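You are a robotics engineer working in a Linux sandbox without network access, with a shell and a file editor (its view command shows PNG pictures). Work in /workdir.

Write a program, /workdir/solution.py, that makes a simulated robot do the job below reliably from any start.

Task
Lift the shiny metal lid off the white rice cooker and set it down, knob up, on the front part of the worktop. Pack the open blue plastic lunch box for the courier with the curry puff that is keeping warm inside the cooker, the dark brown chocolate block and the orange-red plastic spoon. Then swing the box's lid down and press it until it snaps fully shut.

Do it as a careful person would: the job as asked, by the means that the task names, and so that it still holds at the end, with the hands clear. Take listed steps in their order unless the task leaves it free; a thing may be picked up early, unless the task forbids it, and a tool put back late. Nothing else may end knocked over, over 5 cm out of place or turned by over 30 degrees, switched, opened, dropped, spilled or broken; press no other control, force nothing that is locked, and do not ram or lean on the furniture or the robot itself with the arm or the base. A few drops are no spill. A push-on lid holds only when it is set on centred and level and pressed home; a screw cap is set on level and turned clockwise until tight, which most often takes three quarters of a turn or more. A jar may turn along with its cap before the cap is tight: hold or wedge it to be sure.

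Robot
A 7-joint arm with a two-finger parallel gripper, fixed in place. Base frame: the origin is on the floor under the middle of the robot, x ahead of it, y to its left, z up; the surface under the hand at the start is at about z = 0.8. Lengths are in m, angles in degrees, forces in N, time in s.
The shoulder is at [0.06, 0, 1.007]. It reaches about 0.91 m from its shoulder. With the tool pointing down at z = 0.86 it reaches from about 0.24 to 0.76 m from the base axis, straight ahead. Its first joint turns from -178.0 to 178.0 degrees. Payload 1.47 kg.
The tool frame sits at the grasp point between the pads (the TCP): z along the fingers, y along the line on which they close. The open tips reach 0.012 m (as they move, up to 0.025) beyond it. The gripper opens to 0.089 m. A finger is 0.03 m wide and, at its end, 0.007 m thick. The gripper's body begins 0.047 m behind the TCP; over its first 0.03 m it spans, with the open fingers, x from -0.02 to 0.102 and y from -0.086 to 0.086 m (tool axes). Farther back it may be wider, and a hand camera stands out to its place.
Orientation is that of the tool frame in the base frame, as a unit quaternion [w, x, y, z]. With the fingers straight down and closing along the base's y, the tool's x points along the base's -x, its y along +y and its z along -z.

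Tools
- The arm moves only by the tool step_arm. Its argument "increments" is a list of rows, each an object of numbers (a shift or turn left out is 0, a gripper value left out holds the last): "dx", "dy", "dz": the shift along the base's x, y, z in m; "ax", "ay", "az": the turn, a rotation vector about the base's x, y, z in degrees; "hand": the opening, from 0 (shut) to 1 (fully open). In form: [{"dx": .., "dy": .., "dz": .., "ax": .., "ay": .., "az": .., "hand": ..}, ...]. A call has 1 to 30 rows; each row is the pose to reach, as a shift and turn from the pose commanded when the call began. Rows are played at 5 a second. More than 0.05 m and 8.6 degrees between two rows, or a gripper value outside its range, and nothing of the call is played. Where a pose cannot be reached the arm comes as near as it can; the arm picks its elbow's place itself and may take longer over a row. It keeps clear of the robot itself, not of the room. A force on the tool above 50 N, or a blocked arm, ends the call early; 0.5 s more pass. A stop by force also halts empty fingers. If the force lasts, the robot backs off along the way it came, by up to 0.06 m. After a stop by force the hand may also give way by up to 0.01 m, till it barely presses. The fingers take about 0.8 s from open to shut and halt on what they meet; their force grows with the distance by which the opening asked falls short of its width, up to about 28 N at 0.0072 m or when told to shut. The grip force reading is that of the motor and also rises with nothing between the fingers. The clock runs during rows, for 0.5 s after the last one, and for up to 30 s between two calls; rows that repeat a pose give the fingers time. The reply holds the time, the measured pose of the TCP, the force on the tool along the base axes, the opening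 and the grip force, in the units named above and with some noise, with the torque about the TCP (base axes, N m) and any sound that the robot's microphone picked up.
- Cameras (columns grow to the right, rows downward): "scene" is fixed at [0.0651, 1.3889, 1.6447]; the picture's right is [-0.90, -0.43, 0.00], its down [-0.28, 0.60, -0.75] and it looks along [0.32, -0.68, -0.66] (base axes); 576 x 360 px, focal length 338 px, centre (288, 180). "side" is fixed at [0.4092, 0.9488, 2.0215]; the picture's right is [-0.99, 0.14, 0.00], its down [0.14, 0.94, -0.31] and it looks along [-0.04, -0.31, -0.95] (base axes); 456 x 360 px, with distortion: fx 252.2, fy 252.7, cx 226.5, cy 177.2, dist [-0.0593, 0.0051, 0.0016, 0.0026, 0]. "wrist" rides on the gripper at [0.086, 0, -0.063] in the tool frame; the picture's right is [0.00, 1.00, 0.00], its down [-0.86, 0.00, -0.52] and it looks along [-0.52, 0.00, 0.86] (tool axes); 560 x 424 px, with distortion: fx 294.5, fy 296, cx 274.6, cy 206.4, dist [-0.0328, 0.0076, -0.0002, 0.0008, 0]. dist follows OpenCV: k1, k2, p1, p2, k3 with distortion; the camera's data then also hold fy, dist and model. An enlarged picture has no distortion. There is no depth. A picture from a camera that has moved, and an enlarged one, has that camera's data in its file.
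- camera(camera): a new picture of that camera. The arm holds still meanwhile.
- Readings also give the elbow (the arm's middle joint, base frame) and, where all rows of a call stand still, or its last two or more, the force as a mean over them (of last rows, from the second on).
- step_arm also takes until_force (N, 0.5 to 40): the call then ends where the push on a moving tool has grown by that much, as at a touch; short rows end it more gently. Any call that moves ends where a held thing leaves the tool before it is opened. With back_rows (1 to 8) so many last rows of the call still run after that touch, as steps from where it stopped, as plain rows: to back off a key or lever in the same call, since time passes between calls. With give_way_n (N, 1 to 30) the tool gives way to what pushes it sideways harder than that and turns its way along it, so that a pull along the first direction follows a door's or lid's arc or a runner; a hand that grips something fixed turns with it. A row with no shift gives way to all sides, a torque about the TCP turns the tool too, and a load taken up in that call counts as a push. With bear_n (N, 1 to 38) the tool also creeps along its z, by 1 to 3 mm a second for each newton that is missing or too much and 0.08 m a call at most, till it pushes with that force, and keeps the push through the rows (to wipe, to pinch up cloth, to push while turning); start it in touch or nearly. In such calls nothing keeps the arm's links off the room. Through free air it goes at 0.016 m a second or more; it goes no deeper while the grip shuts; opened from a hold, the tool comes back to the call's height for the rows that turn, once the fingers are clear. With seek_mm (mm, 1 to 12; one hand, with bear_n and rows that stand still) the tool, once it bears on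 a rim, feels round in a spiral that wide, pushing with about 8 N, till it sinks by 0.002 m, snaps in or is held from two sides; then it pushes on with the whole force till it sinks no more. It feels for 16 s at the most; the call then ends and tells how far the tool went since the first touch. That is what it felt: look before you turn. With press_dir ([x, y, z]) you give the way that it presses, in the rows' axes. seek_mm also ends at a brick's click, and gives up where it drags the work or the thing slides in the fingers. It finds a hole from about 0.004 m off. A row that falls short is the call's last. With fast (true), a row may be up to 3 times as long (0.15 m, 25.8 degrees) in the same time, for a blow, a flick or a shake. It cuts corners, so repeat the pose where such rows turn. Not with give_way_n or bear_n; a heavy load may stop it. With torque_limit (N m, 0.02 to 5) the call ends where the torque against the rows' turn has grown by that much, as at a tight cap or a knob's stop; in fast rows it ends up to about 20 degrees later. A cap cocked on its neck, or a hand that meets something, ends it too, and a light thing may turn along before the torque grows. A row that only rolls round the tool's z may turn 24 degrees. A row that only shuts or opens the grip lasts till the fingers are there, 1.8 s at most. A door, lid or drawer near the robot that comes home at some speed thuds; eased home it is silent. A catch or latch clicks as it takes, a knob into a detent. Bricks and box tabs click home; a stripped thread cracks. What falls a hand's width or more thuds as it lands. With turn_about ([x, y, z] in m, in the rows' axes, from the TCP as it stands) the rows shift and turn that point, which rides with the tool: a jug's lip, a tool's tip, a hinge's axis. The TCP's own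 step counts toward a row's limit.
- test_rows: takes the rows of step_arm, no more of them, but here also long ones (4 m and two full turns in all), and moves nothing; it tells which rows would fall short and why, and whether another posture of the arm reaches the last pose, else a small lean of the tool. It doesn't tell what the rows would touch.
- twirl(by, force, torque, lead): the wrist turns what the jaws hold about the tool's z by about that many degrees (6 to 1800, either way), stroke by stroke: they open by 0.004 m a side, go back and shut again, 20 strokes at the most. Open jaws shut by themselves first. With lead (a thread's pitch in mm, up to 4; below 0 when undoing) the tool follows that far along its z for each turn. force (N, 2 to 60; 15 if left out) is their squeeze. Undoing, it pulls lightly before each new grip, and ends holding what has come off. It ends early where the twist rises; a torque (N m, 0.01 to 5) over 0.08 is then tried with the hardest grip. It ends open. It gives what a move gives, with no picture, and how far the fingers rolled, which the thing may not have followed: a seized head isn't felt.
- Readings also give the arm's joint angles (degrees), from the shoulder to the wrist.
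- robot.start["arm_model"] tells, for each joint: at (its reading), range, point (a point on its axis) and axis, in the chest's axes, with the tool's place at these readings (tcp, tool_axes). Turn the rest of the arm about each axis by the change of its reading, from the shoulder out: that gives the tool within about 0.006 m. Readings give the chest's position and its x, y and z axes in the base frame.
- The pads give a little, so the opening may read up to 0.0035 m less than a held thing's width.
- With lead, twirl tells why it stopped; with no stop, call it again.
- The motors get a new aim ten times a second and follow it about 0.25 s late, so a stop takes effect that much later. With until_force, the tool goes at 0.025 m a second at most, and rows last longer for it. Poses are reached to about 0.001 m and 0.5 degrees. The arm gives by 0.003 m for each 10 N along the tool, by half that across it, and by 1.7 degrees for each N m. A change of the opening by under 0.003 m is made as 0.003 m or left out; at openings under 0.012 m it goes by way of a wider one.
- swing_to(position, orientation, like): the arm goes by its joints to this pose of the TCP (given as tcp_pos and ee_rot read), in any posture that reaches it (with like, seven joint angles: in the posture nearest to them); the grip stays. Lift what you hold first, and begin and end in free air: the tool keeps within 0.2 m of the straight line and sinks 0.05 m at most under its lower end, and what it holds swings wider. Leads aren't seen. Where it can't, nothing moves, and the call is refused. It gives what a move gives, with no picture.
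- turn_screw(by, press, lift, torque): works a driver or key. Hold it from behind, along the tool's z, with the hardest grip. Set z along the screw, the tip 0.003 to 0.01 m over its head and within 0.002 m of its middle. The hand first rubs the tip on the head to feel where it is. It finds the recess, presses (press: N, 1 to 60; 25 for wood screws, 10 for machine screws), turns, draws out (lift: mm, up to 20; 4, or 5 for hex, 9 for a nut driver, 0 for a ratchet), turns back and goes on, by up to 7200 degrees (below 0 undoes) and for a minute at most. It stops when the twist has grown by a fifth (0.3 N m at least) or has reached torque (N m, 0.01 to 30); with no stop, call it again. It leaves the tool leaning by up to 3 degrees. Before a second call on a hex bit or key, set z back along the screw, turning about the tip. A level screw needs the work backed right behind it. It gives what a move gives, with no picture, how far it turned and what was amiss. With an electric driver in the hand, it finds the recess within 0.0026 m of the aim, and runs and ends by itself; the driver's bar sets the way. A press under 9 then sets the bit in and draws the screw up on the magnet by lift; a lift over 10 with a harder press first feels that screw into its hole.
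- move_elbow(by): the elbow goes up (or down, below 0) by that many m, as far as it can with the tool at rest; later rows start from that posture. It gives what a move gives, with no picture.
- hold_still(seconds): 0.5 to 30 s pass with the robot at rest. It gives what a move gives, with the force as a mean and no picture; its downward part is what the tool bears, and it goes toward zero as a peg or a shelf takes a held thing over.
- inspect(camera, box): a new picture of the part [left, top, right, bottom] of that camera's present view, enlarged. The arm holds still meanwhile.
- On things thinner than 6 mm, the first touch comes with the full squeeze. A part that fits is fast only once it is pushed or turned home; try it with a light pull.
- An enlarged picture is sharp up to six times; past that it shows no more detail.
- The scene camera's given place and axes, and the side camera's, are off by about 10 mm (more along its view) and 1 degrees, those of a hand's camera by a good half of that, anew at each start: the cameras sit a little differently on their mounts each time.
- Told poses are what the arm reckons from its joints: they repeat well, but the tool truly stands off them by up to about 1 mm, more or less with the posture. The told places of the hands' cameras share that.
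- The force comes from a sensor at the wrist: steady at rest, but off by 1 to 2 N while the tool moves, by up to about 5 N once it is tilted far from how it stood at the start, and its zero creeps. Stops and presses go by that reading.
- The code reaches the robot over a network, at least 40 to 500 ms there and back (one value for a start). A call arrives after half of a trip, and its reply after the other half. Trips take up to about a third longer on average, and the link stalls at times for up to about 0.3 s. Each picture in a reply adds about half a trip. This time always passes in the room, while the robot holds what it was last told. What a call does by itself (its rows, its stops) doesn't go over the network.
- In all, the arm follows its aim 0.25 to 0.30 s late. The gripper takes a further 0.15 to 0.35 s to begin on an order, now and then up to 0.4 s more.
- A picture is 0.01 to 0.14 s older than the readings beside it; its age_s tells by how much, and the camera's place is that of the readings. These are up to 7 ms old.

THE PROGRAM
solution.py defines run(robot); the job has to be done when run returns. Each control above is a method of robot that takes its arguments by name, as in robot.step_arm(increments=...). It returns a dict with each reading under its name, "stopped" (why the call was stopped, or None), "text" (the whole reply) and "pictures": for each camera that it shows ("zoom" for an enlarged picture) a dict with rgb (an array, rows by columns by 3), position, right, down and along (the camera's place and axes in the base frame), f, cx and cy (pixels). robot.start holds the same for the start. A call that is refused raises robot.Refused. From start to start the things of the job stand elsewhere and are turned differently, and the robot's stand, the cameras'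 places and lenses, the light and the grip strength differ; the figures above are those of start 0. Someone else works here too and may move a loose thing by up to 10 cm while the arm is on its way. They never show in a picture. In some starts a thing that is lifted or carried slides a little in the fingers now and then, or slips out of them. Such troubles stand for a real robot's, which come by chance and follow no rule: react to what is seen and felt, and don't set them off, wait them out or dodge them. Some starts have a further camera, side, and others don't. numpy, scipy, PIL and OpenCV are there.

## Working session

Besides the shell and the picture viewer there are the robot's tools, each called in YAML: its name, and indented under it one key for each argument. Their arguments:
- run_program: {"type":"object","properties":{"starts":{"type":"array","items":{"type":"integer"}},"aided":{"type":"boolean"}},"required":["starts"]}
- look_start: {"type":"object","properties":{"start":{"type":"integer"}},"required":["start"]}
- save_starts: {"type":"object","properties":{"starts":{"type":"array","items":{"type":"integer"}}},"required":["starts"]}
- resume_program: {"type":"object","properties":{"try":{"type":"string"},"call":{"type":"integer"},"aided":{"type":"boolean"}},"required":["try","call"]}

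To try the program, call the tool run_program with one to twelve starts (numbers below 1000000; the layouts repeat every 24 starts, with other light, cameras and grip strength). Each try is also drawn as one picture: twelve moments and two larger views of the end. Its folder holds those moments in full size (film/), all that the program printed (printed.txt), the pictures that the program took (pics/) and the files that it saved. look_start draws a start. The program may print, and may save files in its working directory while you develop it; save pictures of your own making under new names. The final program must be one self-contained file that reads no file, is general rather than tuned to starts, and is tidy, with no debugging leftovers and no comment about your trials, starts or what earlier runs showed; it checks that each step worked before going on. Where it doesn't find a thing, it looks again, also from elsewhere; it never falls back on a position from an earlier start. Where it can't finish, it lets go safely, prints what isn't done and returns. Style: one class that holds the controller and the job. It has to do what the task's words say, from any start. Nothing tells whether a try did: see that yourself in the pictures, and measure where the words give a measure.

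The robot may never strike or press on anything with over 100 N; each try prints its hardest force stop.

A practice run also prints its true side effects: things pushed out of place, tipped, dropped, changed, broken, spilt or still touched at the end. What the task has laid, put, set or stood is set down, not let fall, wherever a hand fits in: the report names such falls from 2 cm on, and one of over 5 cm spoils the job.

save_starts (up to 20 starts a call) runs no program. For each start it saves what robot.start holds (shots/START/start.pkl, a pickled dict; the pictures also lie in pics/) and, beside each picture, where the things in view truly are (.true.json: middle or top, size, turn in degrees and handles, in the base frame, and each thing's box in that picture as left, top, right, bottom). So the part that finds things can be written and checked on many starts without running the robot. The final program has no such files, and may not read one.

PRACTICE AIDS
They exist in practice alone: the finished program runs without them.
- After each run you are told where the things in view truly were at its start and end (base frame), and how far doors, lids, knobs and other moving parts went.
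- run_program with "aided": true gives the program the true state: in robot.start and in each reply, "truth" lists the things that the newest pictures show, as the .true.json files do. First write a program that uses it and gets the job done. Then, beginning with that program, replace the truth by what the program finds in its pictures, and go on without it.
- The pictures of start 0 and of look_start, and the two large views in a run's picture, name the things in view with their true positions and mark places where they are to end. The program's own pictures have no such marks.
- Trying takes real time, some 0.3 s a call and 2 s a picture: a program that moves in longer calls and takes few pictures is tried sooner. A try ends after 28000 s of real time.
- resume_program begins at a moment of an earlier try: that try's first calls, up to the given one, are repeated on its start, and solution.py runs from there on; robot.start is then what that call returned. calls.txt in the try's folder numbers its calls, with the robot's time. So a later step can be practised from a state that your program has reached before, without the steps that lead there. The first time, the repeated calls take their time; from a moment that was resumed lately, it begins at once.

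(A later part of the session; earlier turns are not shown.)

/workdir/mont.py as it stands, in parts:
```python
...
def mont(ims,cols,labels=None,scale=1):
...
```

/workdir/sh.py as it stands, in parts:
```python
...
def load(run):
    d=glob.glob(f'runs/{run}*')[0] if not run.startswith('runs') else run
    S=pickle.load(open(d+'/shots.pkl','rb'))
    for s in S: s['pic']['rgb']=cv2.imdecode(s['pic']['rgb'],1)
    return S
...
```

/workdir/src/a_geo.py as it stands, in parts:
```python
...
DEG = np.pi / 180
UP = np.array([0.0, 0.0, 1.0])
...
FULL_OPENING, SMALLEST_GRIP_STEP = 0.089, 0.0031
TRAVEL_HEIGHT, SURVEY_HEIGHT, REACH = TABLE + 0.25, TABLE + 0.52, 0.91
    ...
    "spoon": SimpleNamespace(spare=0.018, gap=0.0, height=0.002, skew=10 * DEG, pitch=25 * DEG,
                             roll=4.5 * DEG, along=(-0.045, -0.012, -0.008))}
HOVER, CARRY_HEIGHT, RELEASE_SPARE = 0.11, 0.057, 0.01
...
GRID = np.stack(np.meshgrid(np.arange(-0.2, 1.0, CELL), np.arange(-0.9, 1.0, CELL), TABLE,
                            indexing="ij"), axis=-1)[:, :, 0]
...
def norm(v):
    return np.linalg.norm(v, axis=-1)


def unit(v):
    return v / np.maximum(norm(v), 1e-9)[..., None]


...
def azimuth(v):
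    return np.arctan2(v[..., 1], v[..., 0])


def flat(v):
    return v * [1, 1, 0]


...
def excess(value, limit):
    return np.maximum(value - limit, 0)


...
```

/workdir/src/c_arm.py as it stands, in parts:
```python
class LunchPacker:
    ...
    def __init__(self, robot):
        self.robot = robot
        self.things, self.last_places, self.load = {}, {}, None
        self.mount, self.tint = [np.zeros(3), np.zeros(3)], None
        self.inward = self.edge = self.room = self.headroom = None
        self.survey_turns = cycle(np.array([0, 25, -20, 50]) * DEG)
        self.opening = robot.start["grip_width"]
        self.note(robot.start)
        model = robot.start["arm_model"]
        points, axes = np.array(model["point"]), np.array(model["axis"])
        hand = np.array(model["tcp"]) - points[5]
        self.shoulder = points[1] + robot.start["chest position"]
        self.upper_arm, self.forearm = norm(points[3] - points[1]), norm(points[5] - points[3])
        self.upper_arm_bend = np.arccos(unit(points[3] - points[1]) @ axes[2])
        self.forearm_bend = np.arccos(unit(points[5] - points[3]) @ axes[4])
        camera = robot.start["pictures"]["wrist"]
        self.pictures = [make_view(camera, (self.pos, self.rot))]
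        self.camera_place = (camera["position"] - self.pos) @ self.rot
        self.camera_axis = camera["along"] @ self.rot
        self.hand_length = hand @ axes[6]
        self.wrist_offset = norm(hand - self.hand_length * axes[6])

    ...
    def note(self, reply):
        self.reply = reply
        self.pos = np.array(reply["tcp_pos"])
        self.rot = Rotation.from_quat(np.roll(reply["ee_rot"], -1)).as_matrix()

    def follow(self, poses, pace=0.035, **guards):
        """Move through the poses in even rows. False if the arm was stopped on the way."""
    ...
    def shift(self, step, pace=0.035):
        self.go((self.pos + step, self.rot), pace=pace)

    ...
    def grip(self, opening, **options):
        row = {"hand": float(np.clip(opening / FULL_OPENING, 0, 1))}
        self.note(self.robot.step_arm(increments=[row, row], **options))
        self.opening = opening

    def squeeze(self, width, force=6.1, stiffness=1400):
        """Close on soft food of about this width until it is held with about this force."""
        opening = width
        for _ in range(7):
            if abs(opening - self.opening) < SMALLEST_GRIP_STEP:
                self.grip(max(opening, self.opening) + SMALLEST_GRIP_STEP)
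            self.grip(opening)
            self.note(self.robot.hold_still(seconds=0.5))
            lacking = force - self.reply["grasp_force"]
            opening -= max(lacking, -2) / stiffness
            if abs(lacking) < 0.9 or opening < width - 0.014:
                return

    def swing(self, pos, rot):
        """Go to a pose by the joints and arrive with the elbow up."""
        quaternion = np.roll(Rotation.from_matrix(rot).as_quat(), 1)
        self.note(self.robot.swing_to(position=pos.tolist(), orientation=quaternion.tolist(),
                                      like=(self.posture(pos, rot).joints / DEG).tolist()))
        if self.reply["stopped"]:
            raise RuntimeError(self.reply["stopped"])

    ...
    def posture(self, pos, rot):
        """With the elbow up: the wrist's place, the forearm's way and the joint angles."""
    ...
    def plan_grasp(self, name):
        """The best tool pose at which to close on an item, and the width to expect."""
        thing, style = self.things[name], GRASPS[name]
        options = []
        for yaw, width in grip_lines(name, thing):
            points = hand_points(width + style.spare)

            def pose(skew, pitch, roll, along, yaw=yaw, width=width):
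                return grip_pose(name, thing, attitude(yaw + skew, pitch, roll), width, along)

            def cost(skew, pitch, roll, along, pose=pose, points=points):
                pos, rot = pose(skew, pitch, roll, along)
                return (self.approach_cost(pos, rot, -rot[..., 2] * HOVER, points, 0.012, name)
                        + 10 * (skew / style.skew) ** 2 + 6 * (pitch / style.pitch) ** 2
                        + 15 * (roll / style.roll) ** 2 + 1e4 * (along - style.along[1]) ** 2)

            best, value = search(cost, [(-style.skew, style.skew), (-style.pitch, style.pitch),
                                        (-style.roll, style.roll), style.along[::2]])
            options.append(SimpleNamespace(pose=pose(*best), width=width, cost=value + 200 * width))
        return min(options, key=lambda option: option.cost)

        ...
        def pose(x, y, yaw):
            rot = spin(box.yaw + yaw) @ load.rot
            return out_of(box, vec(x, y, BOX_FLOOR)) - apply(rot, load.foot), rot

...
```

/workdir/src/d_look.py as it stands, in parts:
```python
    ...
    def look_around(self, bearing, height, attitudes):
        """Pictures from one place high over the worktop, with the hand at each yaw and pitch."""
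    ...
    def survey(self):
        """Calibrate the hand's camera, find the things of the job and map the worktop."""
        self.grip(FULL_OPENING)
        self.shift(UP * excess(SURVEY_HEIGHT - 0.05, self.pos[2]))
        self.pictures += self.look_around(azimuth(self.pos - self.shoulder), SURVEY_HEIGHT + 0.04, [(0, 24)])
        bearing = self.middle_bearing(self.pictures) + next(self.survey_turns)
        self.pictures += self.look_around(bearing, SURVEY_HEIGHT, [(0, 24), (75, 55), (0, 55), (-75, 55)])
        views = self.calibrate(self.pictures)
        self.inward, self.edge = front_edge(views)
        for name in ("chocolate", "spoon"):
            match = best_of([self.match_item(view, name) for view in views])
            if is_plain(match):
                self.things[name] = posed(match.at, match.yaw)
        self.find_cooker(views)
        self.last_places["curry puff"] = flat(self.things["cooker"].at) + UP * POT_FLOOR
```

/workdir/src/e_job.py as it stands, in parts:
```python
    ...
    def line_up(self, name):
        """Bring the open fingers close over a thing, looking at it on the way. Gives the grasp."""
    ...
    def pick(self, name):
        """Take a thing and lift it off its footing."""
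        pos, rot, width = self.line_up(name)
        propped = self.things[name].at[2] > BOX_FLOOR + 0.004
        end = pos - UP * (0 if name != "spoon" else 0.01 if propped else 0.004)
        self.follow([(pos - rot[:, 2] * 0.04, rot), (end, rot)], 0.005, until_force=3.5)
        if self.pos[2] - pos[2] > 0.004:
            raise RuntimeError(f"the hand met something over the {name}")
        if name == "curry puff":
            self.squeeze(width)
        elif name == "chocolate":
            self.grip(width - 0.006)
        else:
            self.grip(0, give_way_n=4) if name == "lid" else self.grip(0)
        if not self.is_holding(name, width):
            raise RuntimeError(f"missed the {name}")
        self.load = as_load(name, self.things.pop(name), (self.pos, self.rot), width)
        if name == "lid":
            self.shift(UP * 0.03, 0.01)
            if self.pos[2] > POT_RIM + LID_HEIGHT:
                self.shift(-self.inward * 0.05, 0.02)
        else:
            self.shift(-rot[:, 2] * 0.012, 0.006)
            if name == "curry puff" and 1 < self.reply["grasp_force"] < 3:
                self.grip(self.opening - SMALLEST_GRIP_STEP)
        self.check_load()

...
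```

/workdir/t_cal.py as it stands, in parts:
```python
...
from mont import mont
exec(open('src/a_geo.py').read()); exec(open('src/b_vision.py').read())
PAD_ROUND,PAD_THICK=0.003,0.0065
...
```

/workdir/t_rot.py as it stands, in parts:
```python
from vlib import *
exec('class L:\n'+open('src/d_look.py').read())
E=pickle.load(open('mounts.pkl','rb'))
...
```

View /workdir/v/a.png

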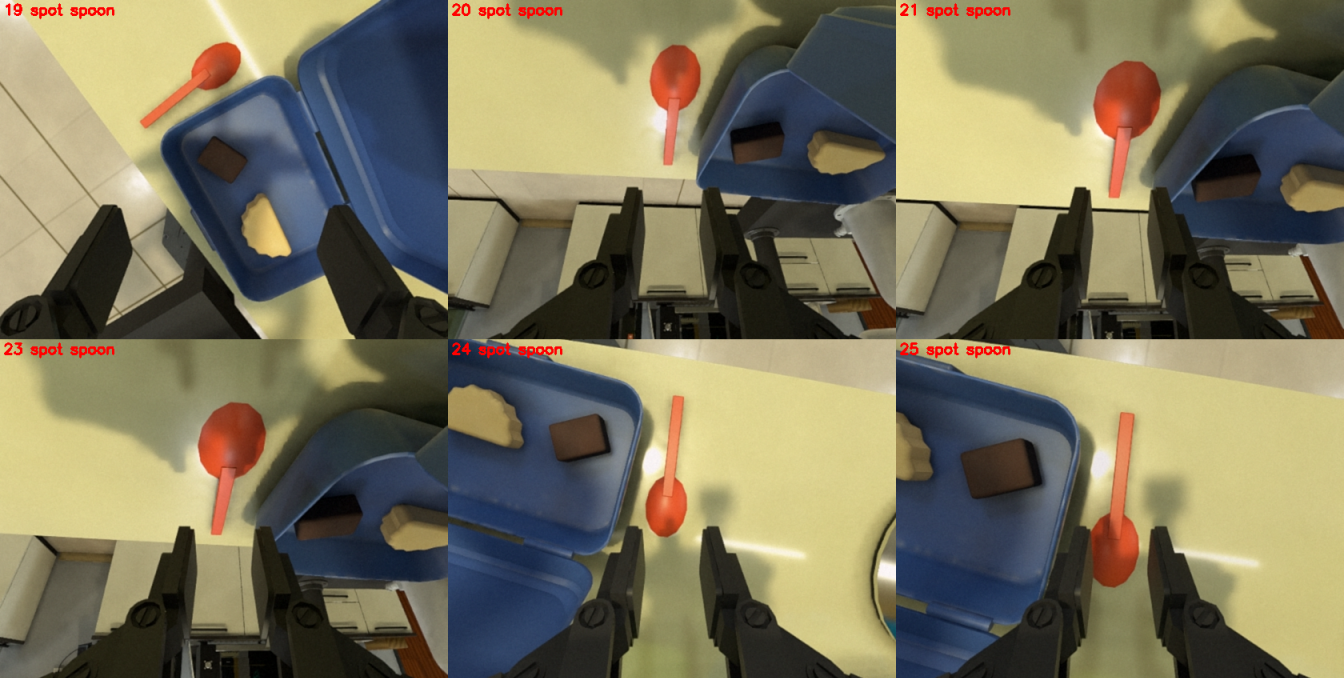

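```bash
cd /workdir; python3 - <<'E'
import pickle,glob,numpy as np
for i in range(24):
    s=pickle.load(open(f'shots/{i}/start.pkl','rb'))
    p=np.array(s['tcp_pos']); print(i,np.round(p,2),'r %.2f'%np.hypot(p[0]-0.06,p[1]),np.round(s['joint angles']).astype(int).tolist())
E
```

```text
0 [0.36 0.4  1.14] r 0.50 [54, 6, 0, 82, 0, 92, -126]
1 [0.27 0.28 1.22] r 0.35 [53, -17, 1, 92, 0, 105, -126]
2 [0.18 0.37 1.19] r 0.39 [71, -12, 0, 93, 0, 99, -108]
3 [0.39 0.01 1.19] r 0.33 [79, -42, -42, 100, -28, 111, -146]
4 [0.27 0.36 1.12] r 0.42 [59, -11, 0, 104, 0, 87, -120]
5 [0.23 0.38 1.16] r 0.42 [64, -9, 1, 94, 0, 95, -114]
6 [ 0.38 -0.08  1.16] r 0.33 [-84, -41, 41, 108, 27, 104, 137]
7 [0.45 0.1  1.13] r 0.40 [96, -35, -57, 103, -29, 97, -140]
8 [0.21 0.38 1.16] r 0.41 [68, -10, 1, 96, 0, 94, -111]
9 [0.38 0.26 1.22] r 0.41 [39, -5, 0, 81, 0, 104, -141]
10 [0.39 0.   1.19] r 0.33 [78, -42, -42, 100, -29, 111, -147]
11 [ 0.32 -0.03  1.15] r 0.26 [-86, -60, 33, 116, 32, 115, 127]
12 [0.26 0.37 1.14] r 0.42 [61, -10, 0, 99, 0, 91, -118]
13 [ 0.39 -0.    1.15] r 0.33 [-78, -47, 43, 109, 32, 106, 144]
14 [ 0.41 -0.27  1.13] r 0.44 [-35, -6, -2, 97, 0, 89, 142]
15 [ 0.39 -0.02  1.22] r 0.33 [-99, -49, 42, 92, 38, 122, 135]
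16 [0.29 0.44 1.14] r 0.49 [62, 5, 0, 82, 0, 93, -118]
17 [ 0.4  -0.18  1.2 ] r 0.39 [-40, -12, 10, 91, 2, 101, 150]
18 [0.37 0.14 1.12] r 0.34 [66, -32, -29, 115, -15, 93, -139]
19 [0.3  0.1  1.18] r 0.26 [65, -41, -22, 112, -15, 106, -136]
20 [ 0.37 -0.11  1.14] r 0.33 [-30, -26, 7, 113, 3, 94, 157]
21 [ 0.38 -0.04  1.2 ] r 0.32 [-84, -42, 40, 100, 27, 112, 140]
22 [ 0.39 -0.01  1.22] r 0.33 [-99, -48, 43, 91, 37, 123, 135]
23 [0.3  0.11 1.2 ] r 0.27 [62, -37, -19, 107, -12, 108, -137]
```

```bash
cd /workdir && python3 - <<'E'
import re
def sub(f,a,b):
    s=open(f).read(); assert s.count(a)==1,(f,a,s.count(a)); open(f,'w').write(s.replace(a,b))
sub('src/c_arm.py','''        """Go to a pose by the joints and arrive with the elbow up."""
        quaternion = np.roll(Rotation.from_matrix(rot).as_quat(), 1)
        self.note(self.robot.swing_to(position=pos.tolist(), orientation=quaternion.tolist(),
                                      like=(self.posture(pos, rot).joints / DEG).tolist()))
''','''        """Go to a pose by the joints and arrive with the elbow up; failing that, go straight."""
        quaternion = np.roll(Rotation.from_matrix(rot).as_quat(), 1)
        try:
            self.note(self.robot.swing_to(position=pos.tolist(), orientation=quaternion.tolist(),
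                                          like=(self.posture(pos, rot).joints / DEG).tolist()))
        except self.robot.Refused:
            self.follow([(pos, rot)])
''')
sub('src/c_arm.py','self.grip(max(opening, self.opening) + SMALLEST_GRIP_STEP)','self.grip(max(opening, self.opening) + 2 * SMALLEST_GRIP_STEP)')
sub('src/d_look.py','''        self.shift(UP * excess(SURVEY_HEIGHT - 0.05, self.pos[2]))
        self.pictures += self.look_around(azimuth(self.pos - self.shoulder), SURVEY_HEIGHT + 0.04, [(0, 24)])
''','''        out = flat(self.pos - self.shoulder)
        self.follow([(self.pos - unit(out) * excess(norm(out), 0.4) + UP * excess(SURVEY_HEIGHT - 0.05, self.pos[2]), self.rot)])
        self.pictures += self.look_around(azimuth(out), SURVEY_HEIGHT + 0.04, [(0, 24)])
''')
sub('src/a_geo.py','along=(-0.045, -0.012, -0.008)','along=(-0.048, -0.017, -0.014)')
sub('src/c_arm.py','''            options.append(SimpleNamespace(pose=pose(*best), width=width, cost=value + 200 * width))
''','''            value += 20 * sum(np.cos(yaw - failed) > 0.9 for failed in self.failed_grasps)
            options.append(SimpleNamespace(pose=pose(*best), width=width, cost=value + 200 * width))
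''')
sub('src/c_arm.py','self.things, self.last_places, self.load = {}, {}, None','self.things, self.last_places, self.failed_grasps, self.load = {}, {}, [], None')
sub('src/e_job.py','''        pos, rot, width = self.line_up(name)
        propped''','''        pos, rot, width = self.line_up(name)
        self.failed_grasps.append(azimuth(rot[:, 0]))
        propped''')
sub('src/e_job.py','''            raise RuntimeError(f"missed the {name}")
''','''            raise RuntimeError(f"missed the {name}")
        self.failed_grasps.clear()
''')
E
cat > rep.sh <<'E'
#!/bin/bash
# usage: rep.sh NNN  -> unusual log lines
for d in runs/$1*; do echo == $d $(tail -1 $d/printed.txt | cut -c1-150); grep -E "UNSEEN|MOVED|RECOVER|stopped|thud" $d/log.txt | grep -v -E "touch$|touch heard: click" | cut -c1-${2:-160}; done
E
cat > showmap.py <<'E'
import sys,pickle,glob,cv2,numpy as np
from mont import mont
import solution as S
ims=[];labs=[]
for d in sorted(glob.glob(f'runs/{sys.argv[1]}*')):
    try: room,head,inward,edge=pickle.load(open(d+'/maps.pkl','rb'))
    except Exception: continue
    im=np.zeros(room.shape+(3,),np.uint8); im[room>0]=(0,160,0); im[head>0]+=np.array((90,60,60),np.uint8)
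    dep=S.GRID@inward-edge; im[np.abs(dep)<0.004]=(0,0,255)
    sh=pickle.load(open(d+'/shots.pkl','rb'))
    T=[s for s in sh if s['tag']=='spot curry puff']
    for k,(at,yaw,tilt,roll) in (T[0] if T else sh[-1])['things'].items():
        c=np.rint((at[:2]-S.GRID[0,0,:2])/S.CELL).astype(int); r={'lid':20,'cooker':25,'box':18}.get(k,4)
        cv2.circle(im,(int(c[1]),int(c[0])),r,(255,255,255),1)
    c=np.rint((np.array([0.06,0])-S.GRID[0,0,:2])/S.CELL).astype(int); cv2.circle(im,(int(c[1]),int(c[0])),4,(0,255,255),-1)
    ims.append(np.ascontiguousarray(im[::-1,::-1])); labs.append(d[5:])
cv2.imwrite('v/a.png',mont(ims,4,labs,1.0))
E
./build.sh dev && python3 showmap.py 021
```

```text
(no output)
```

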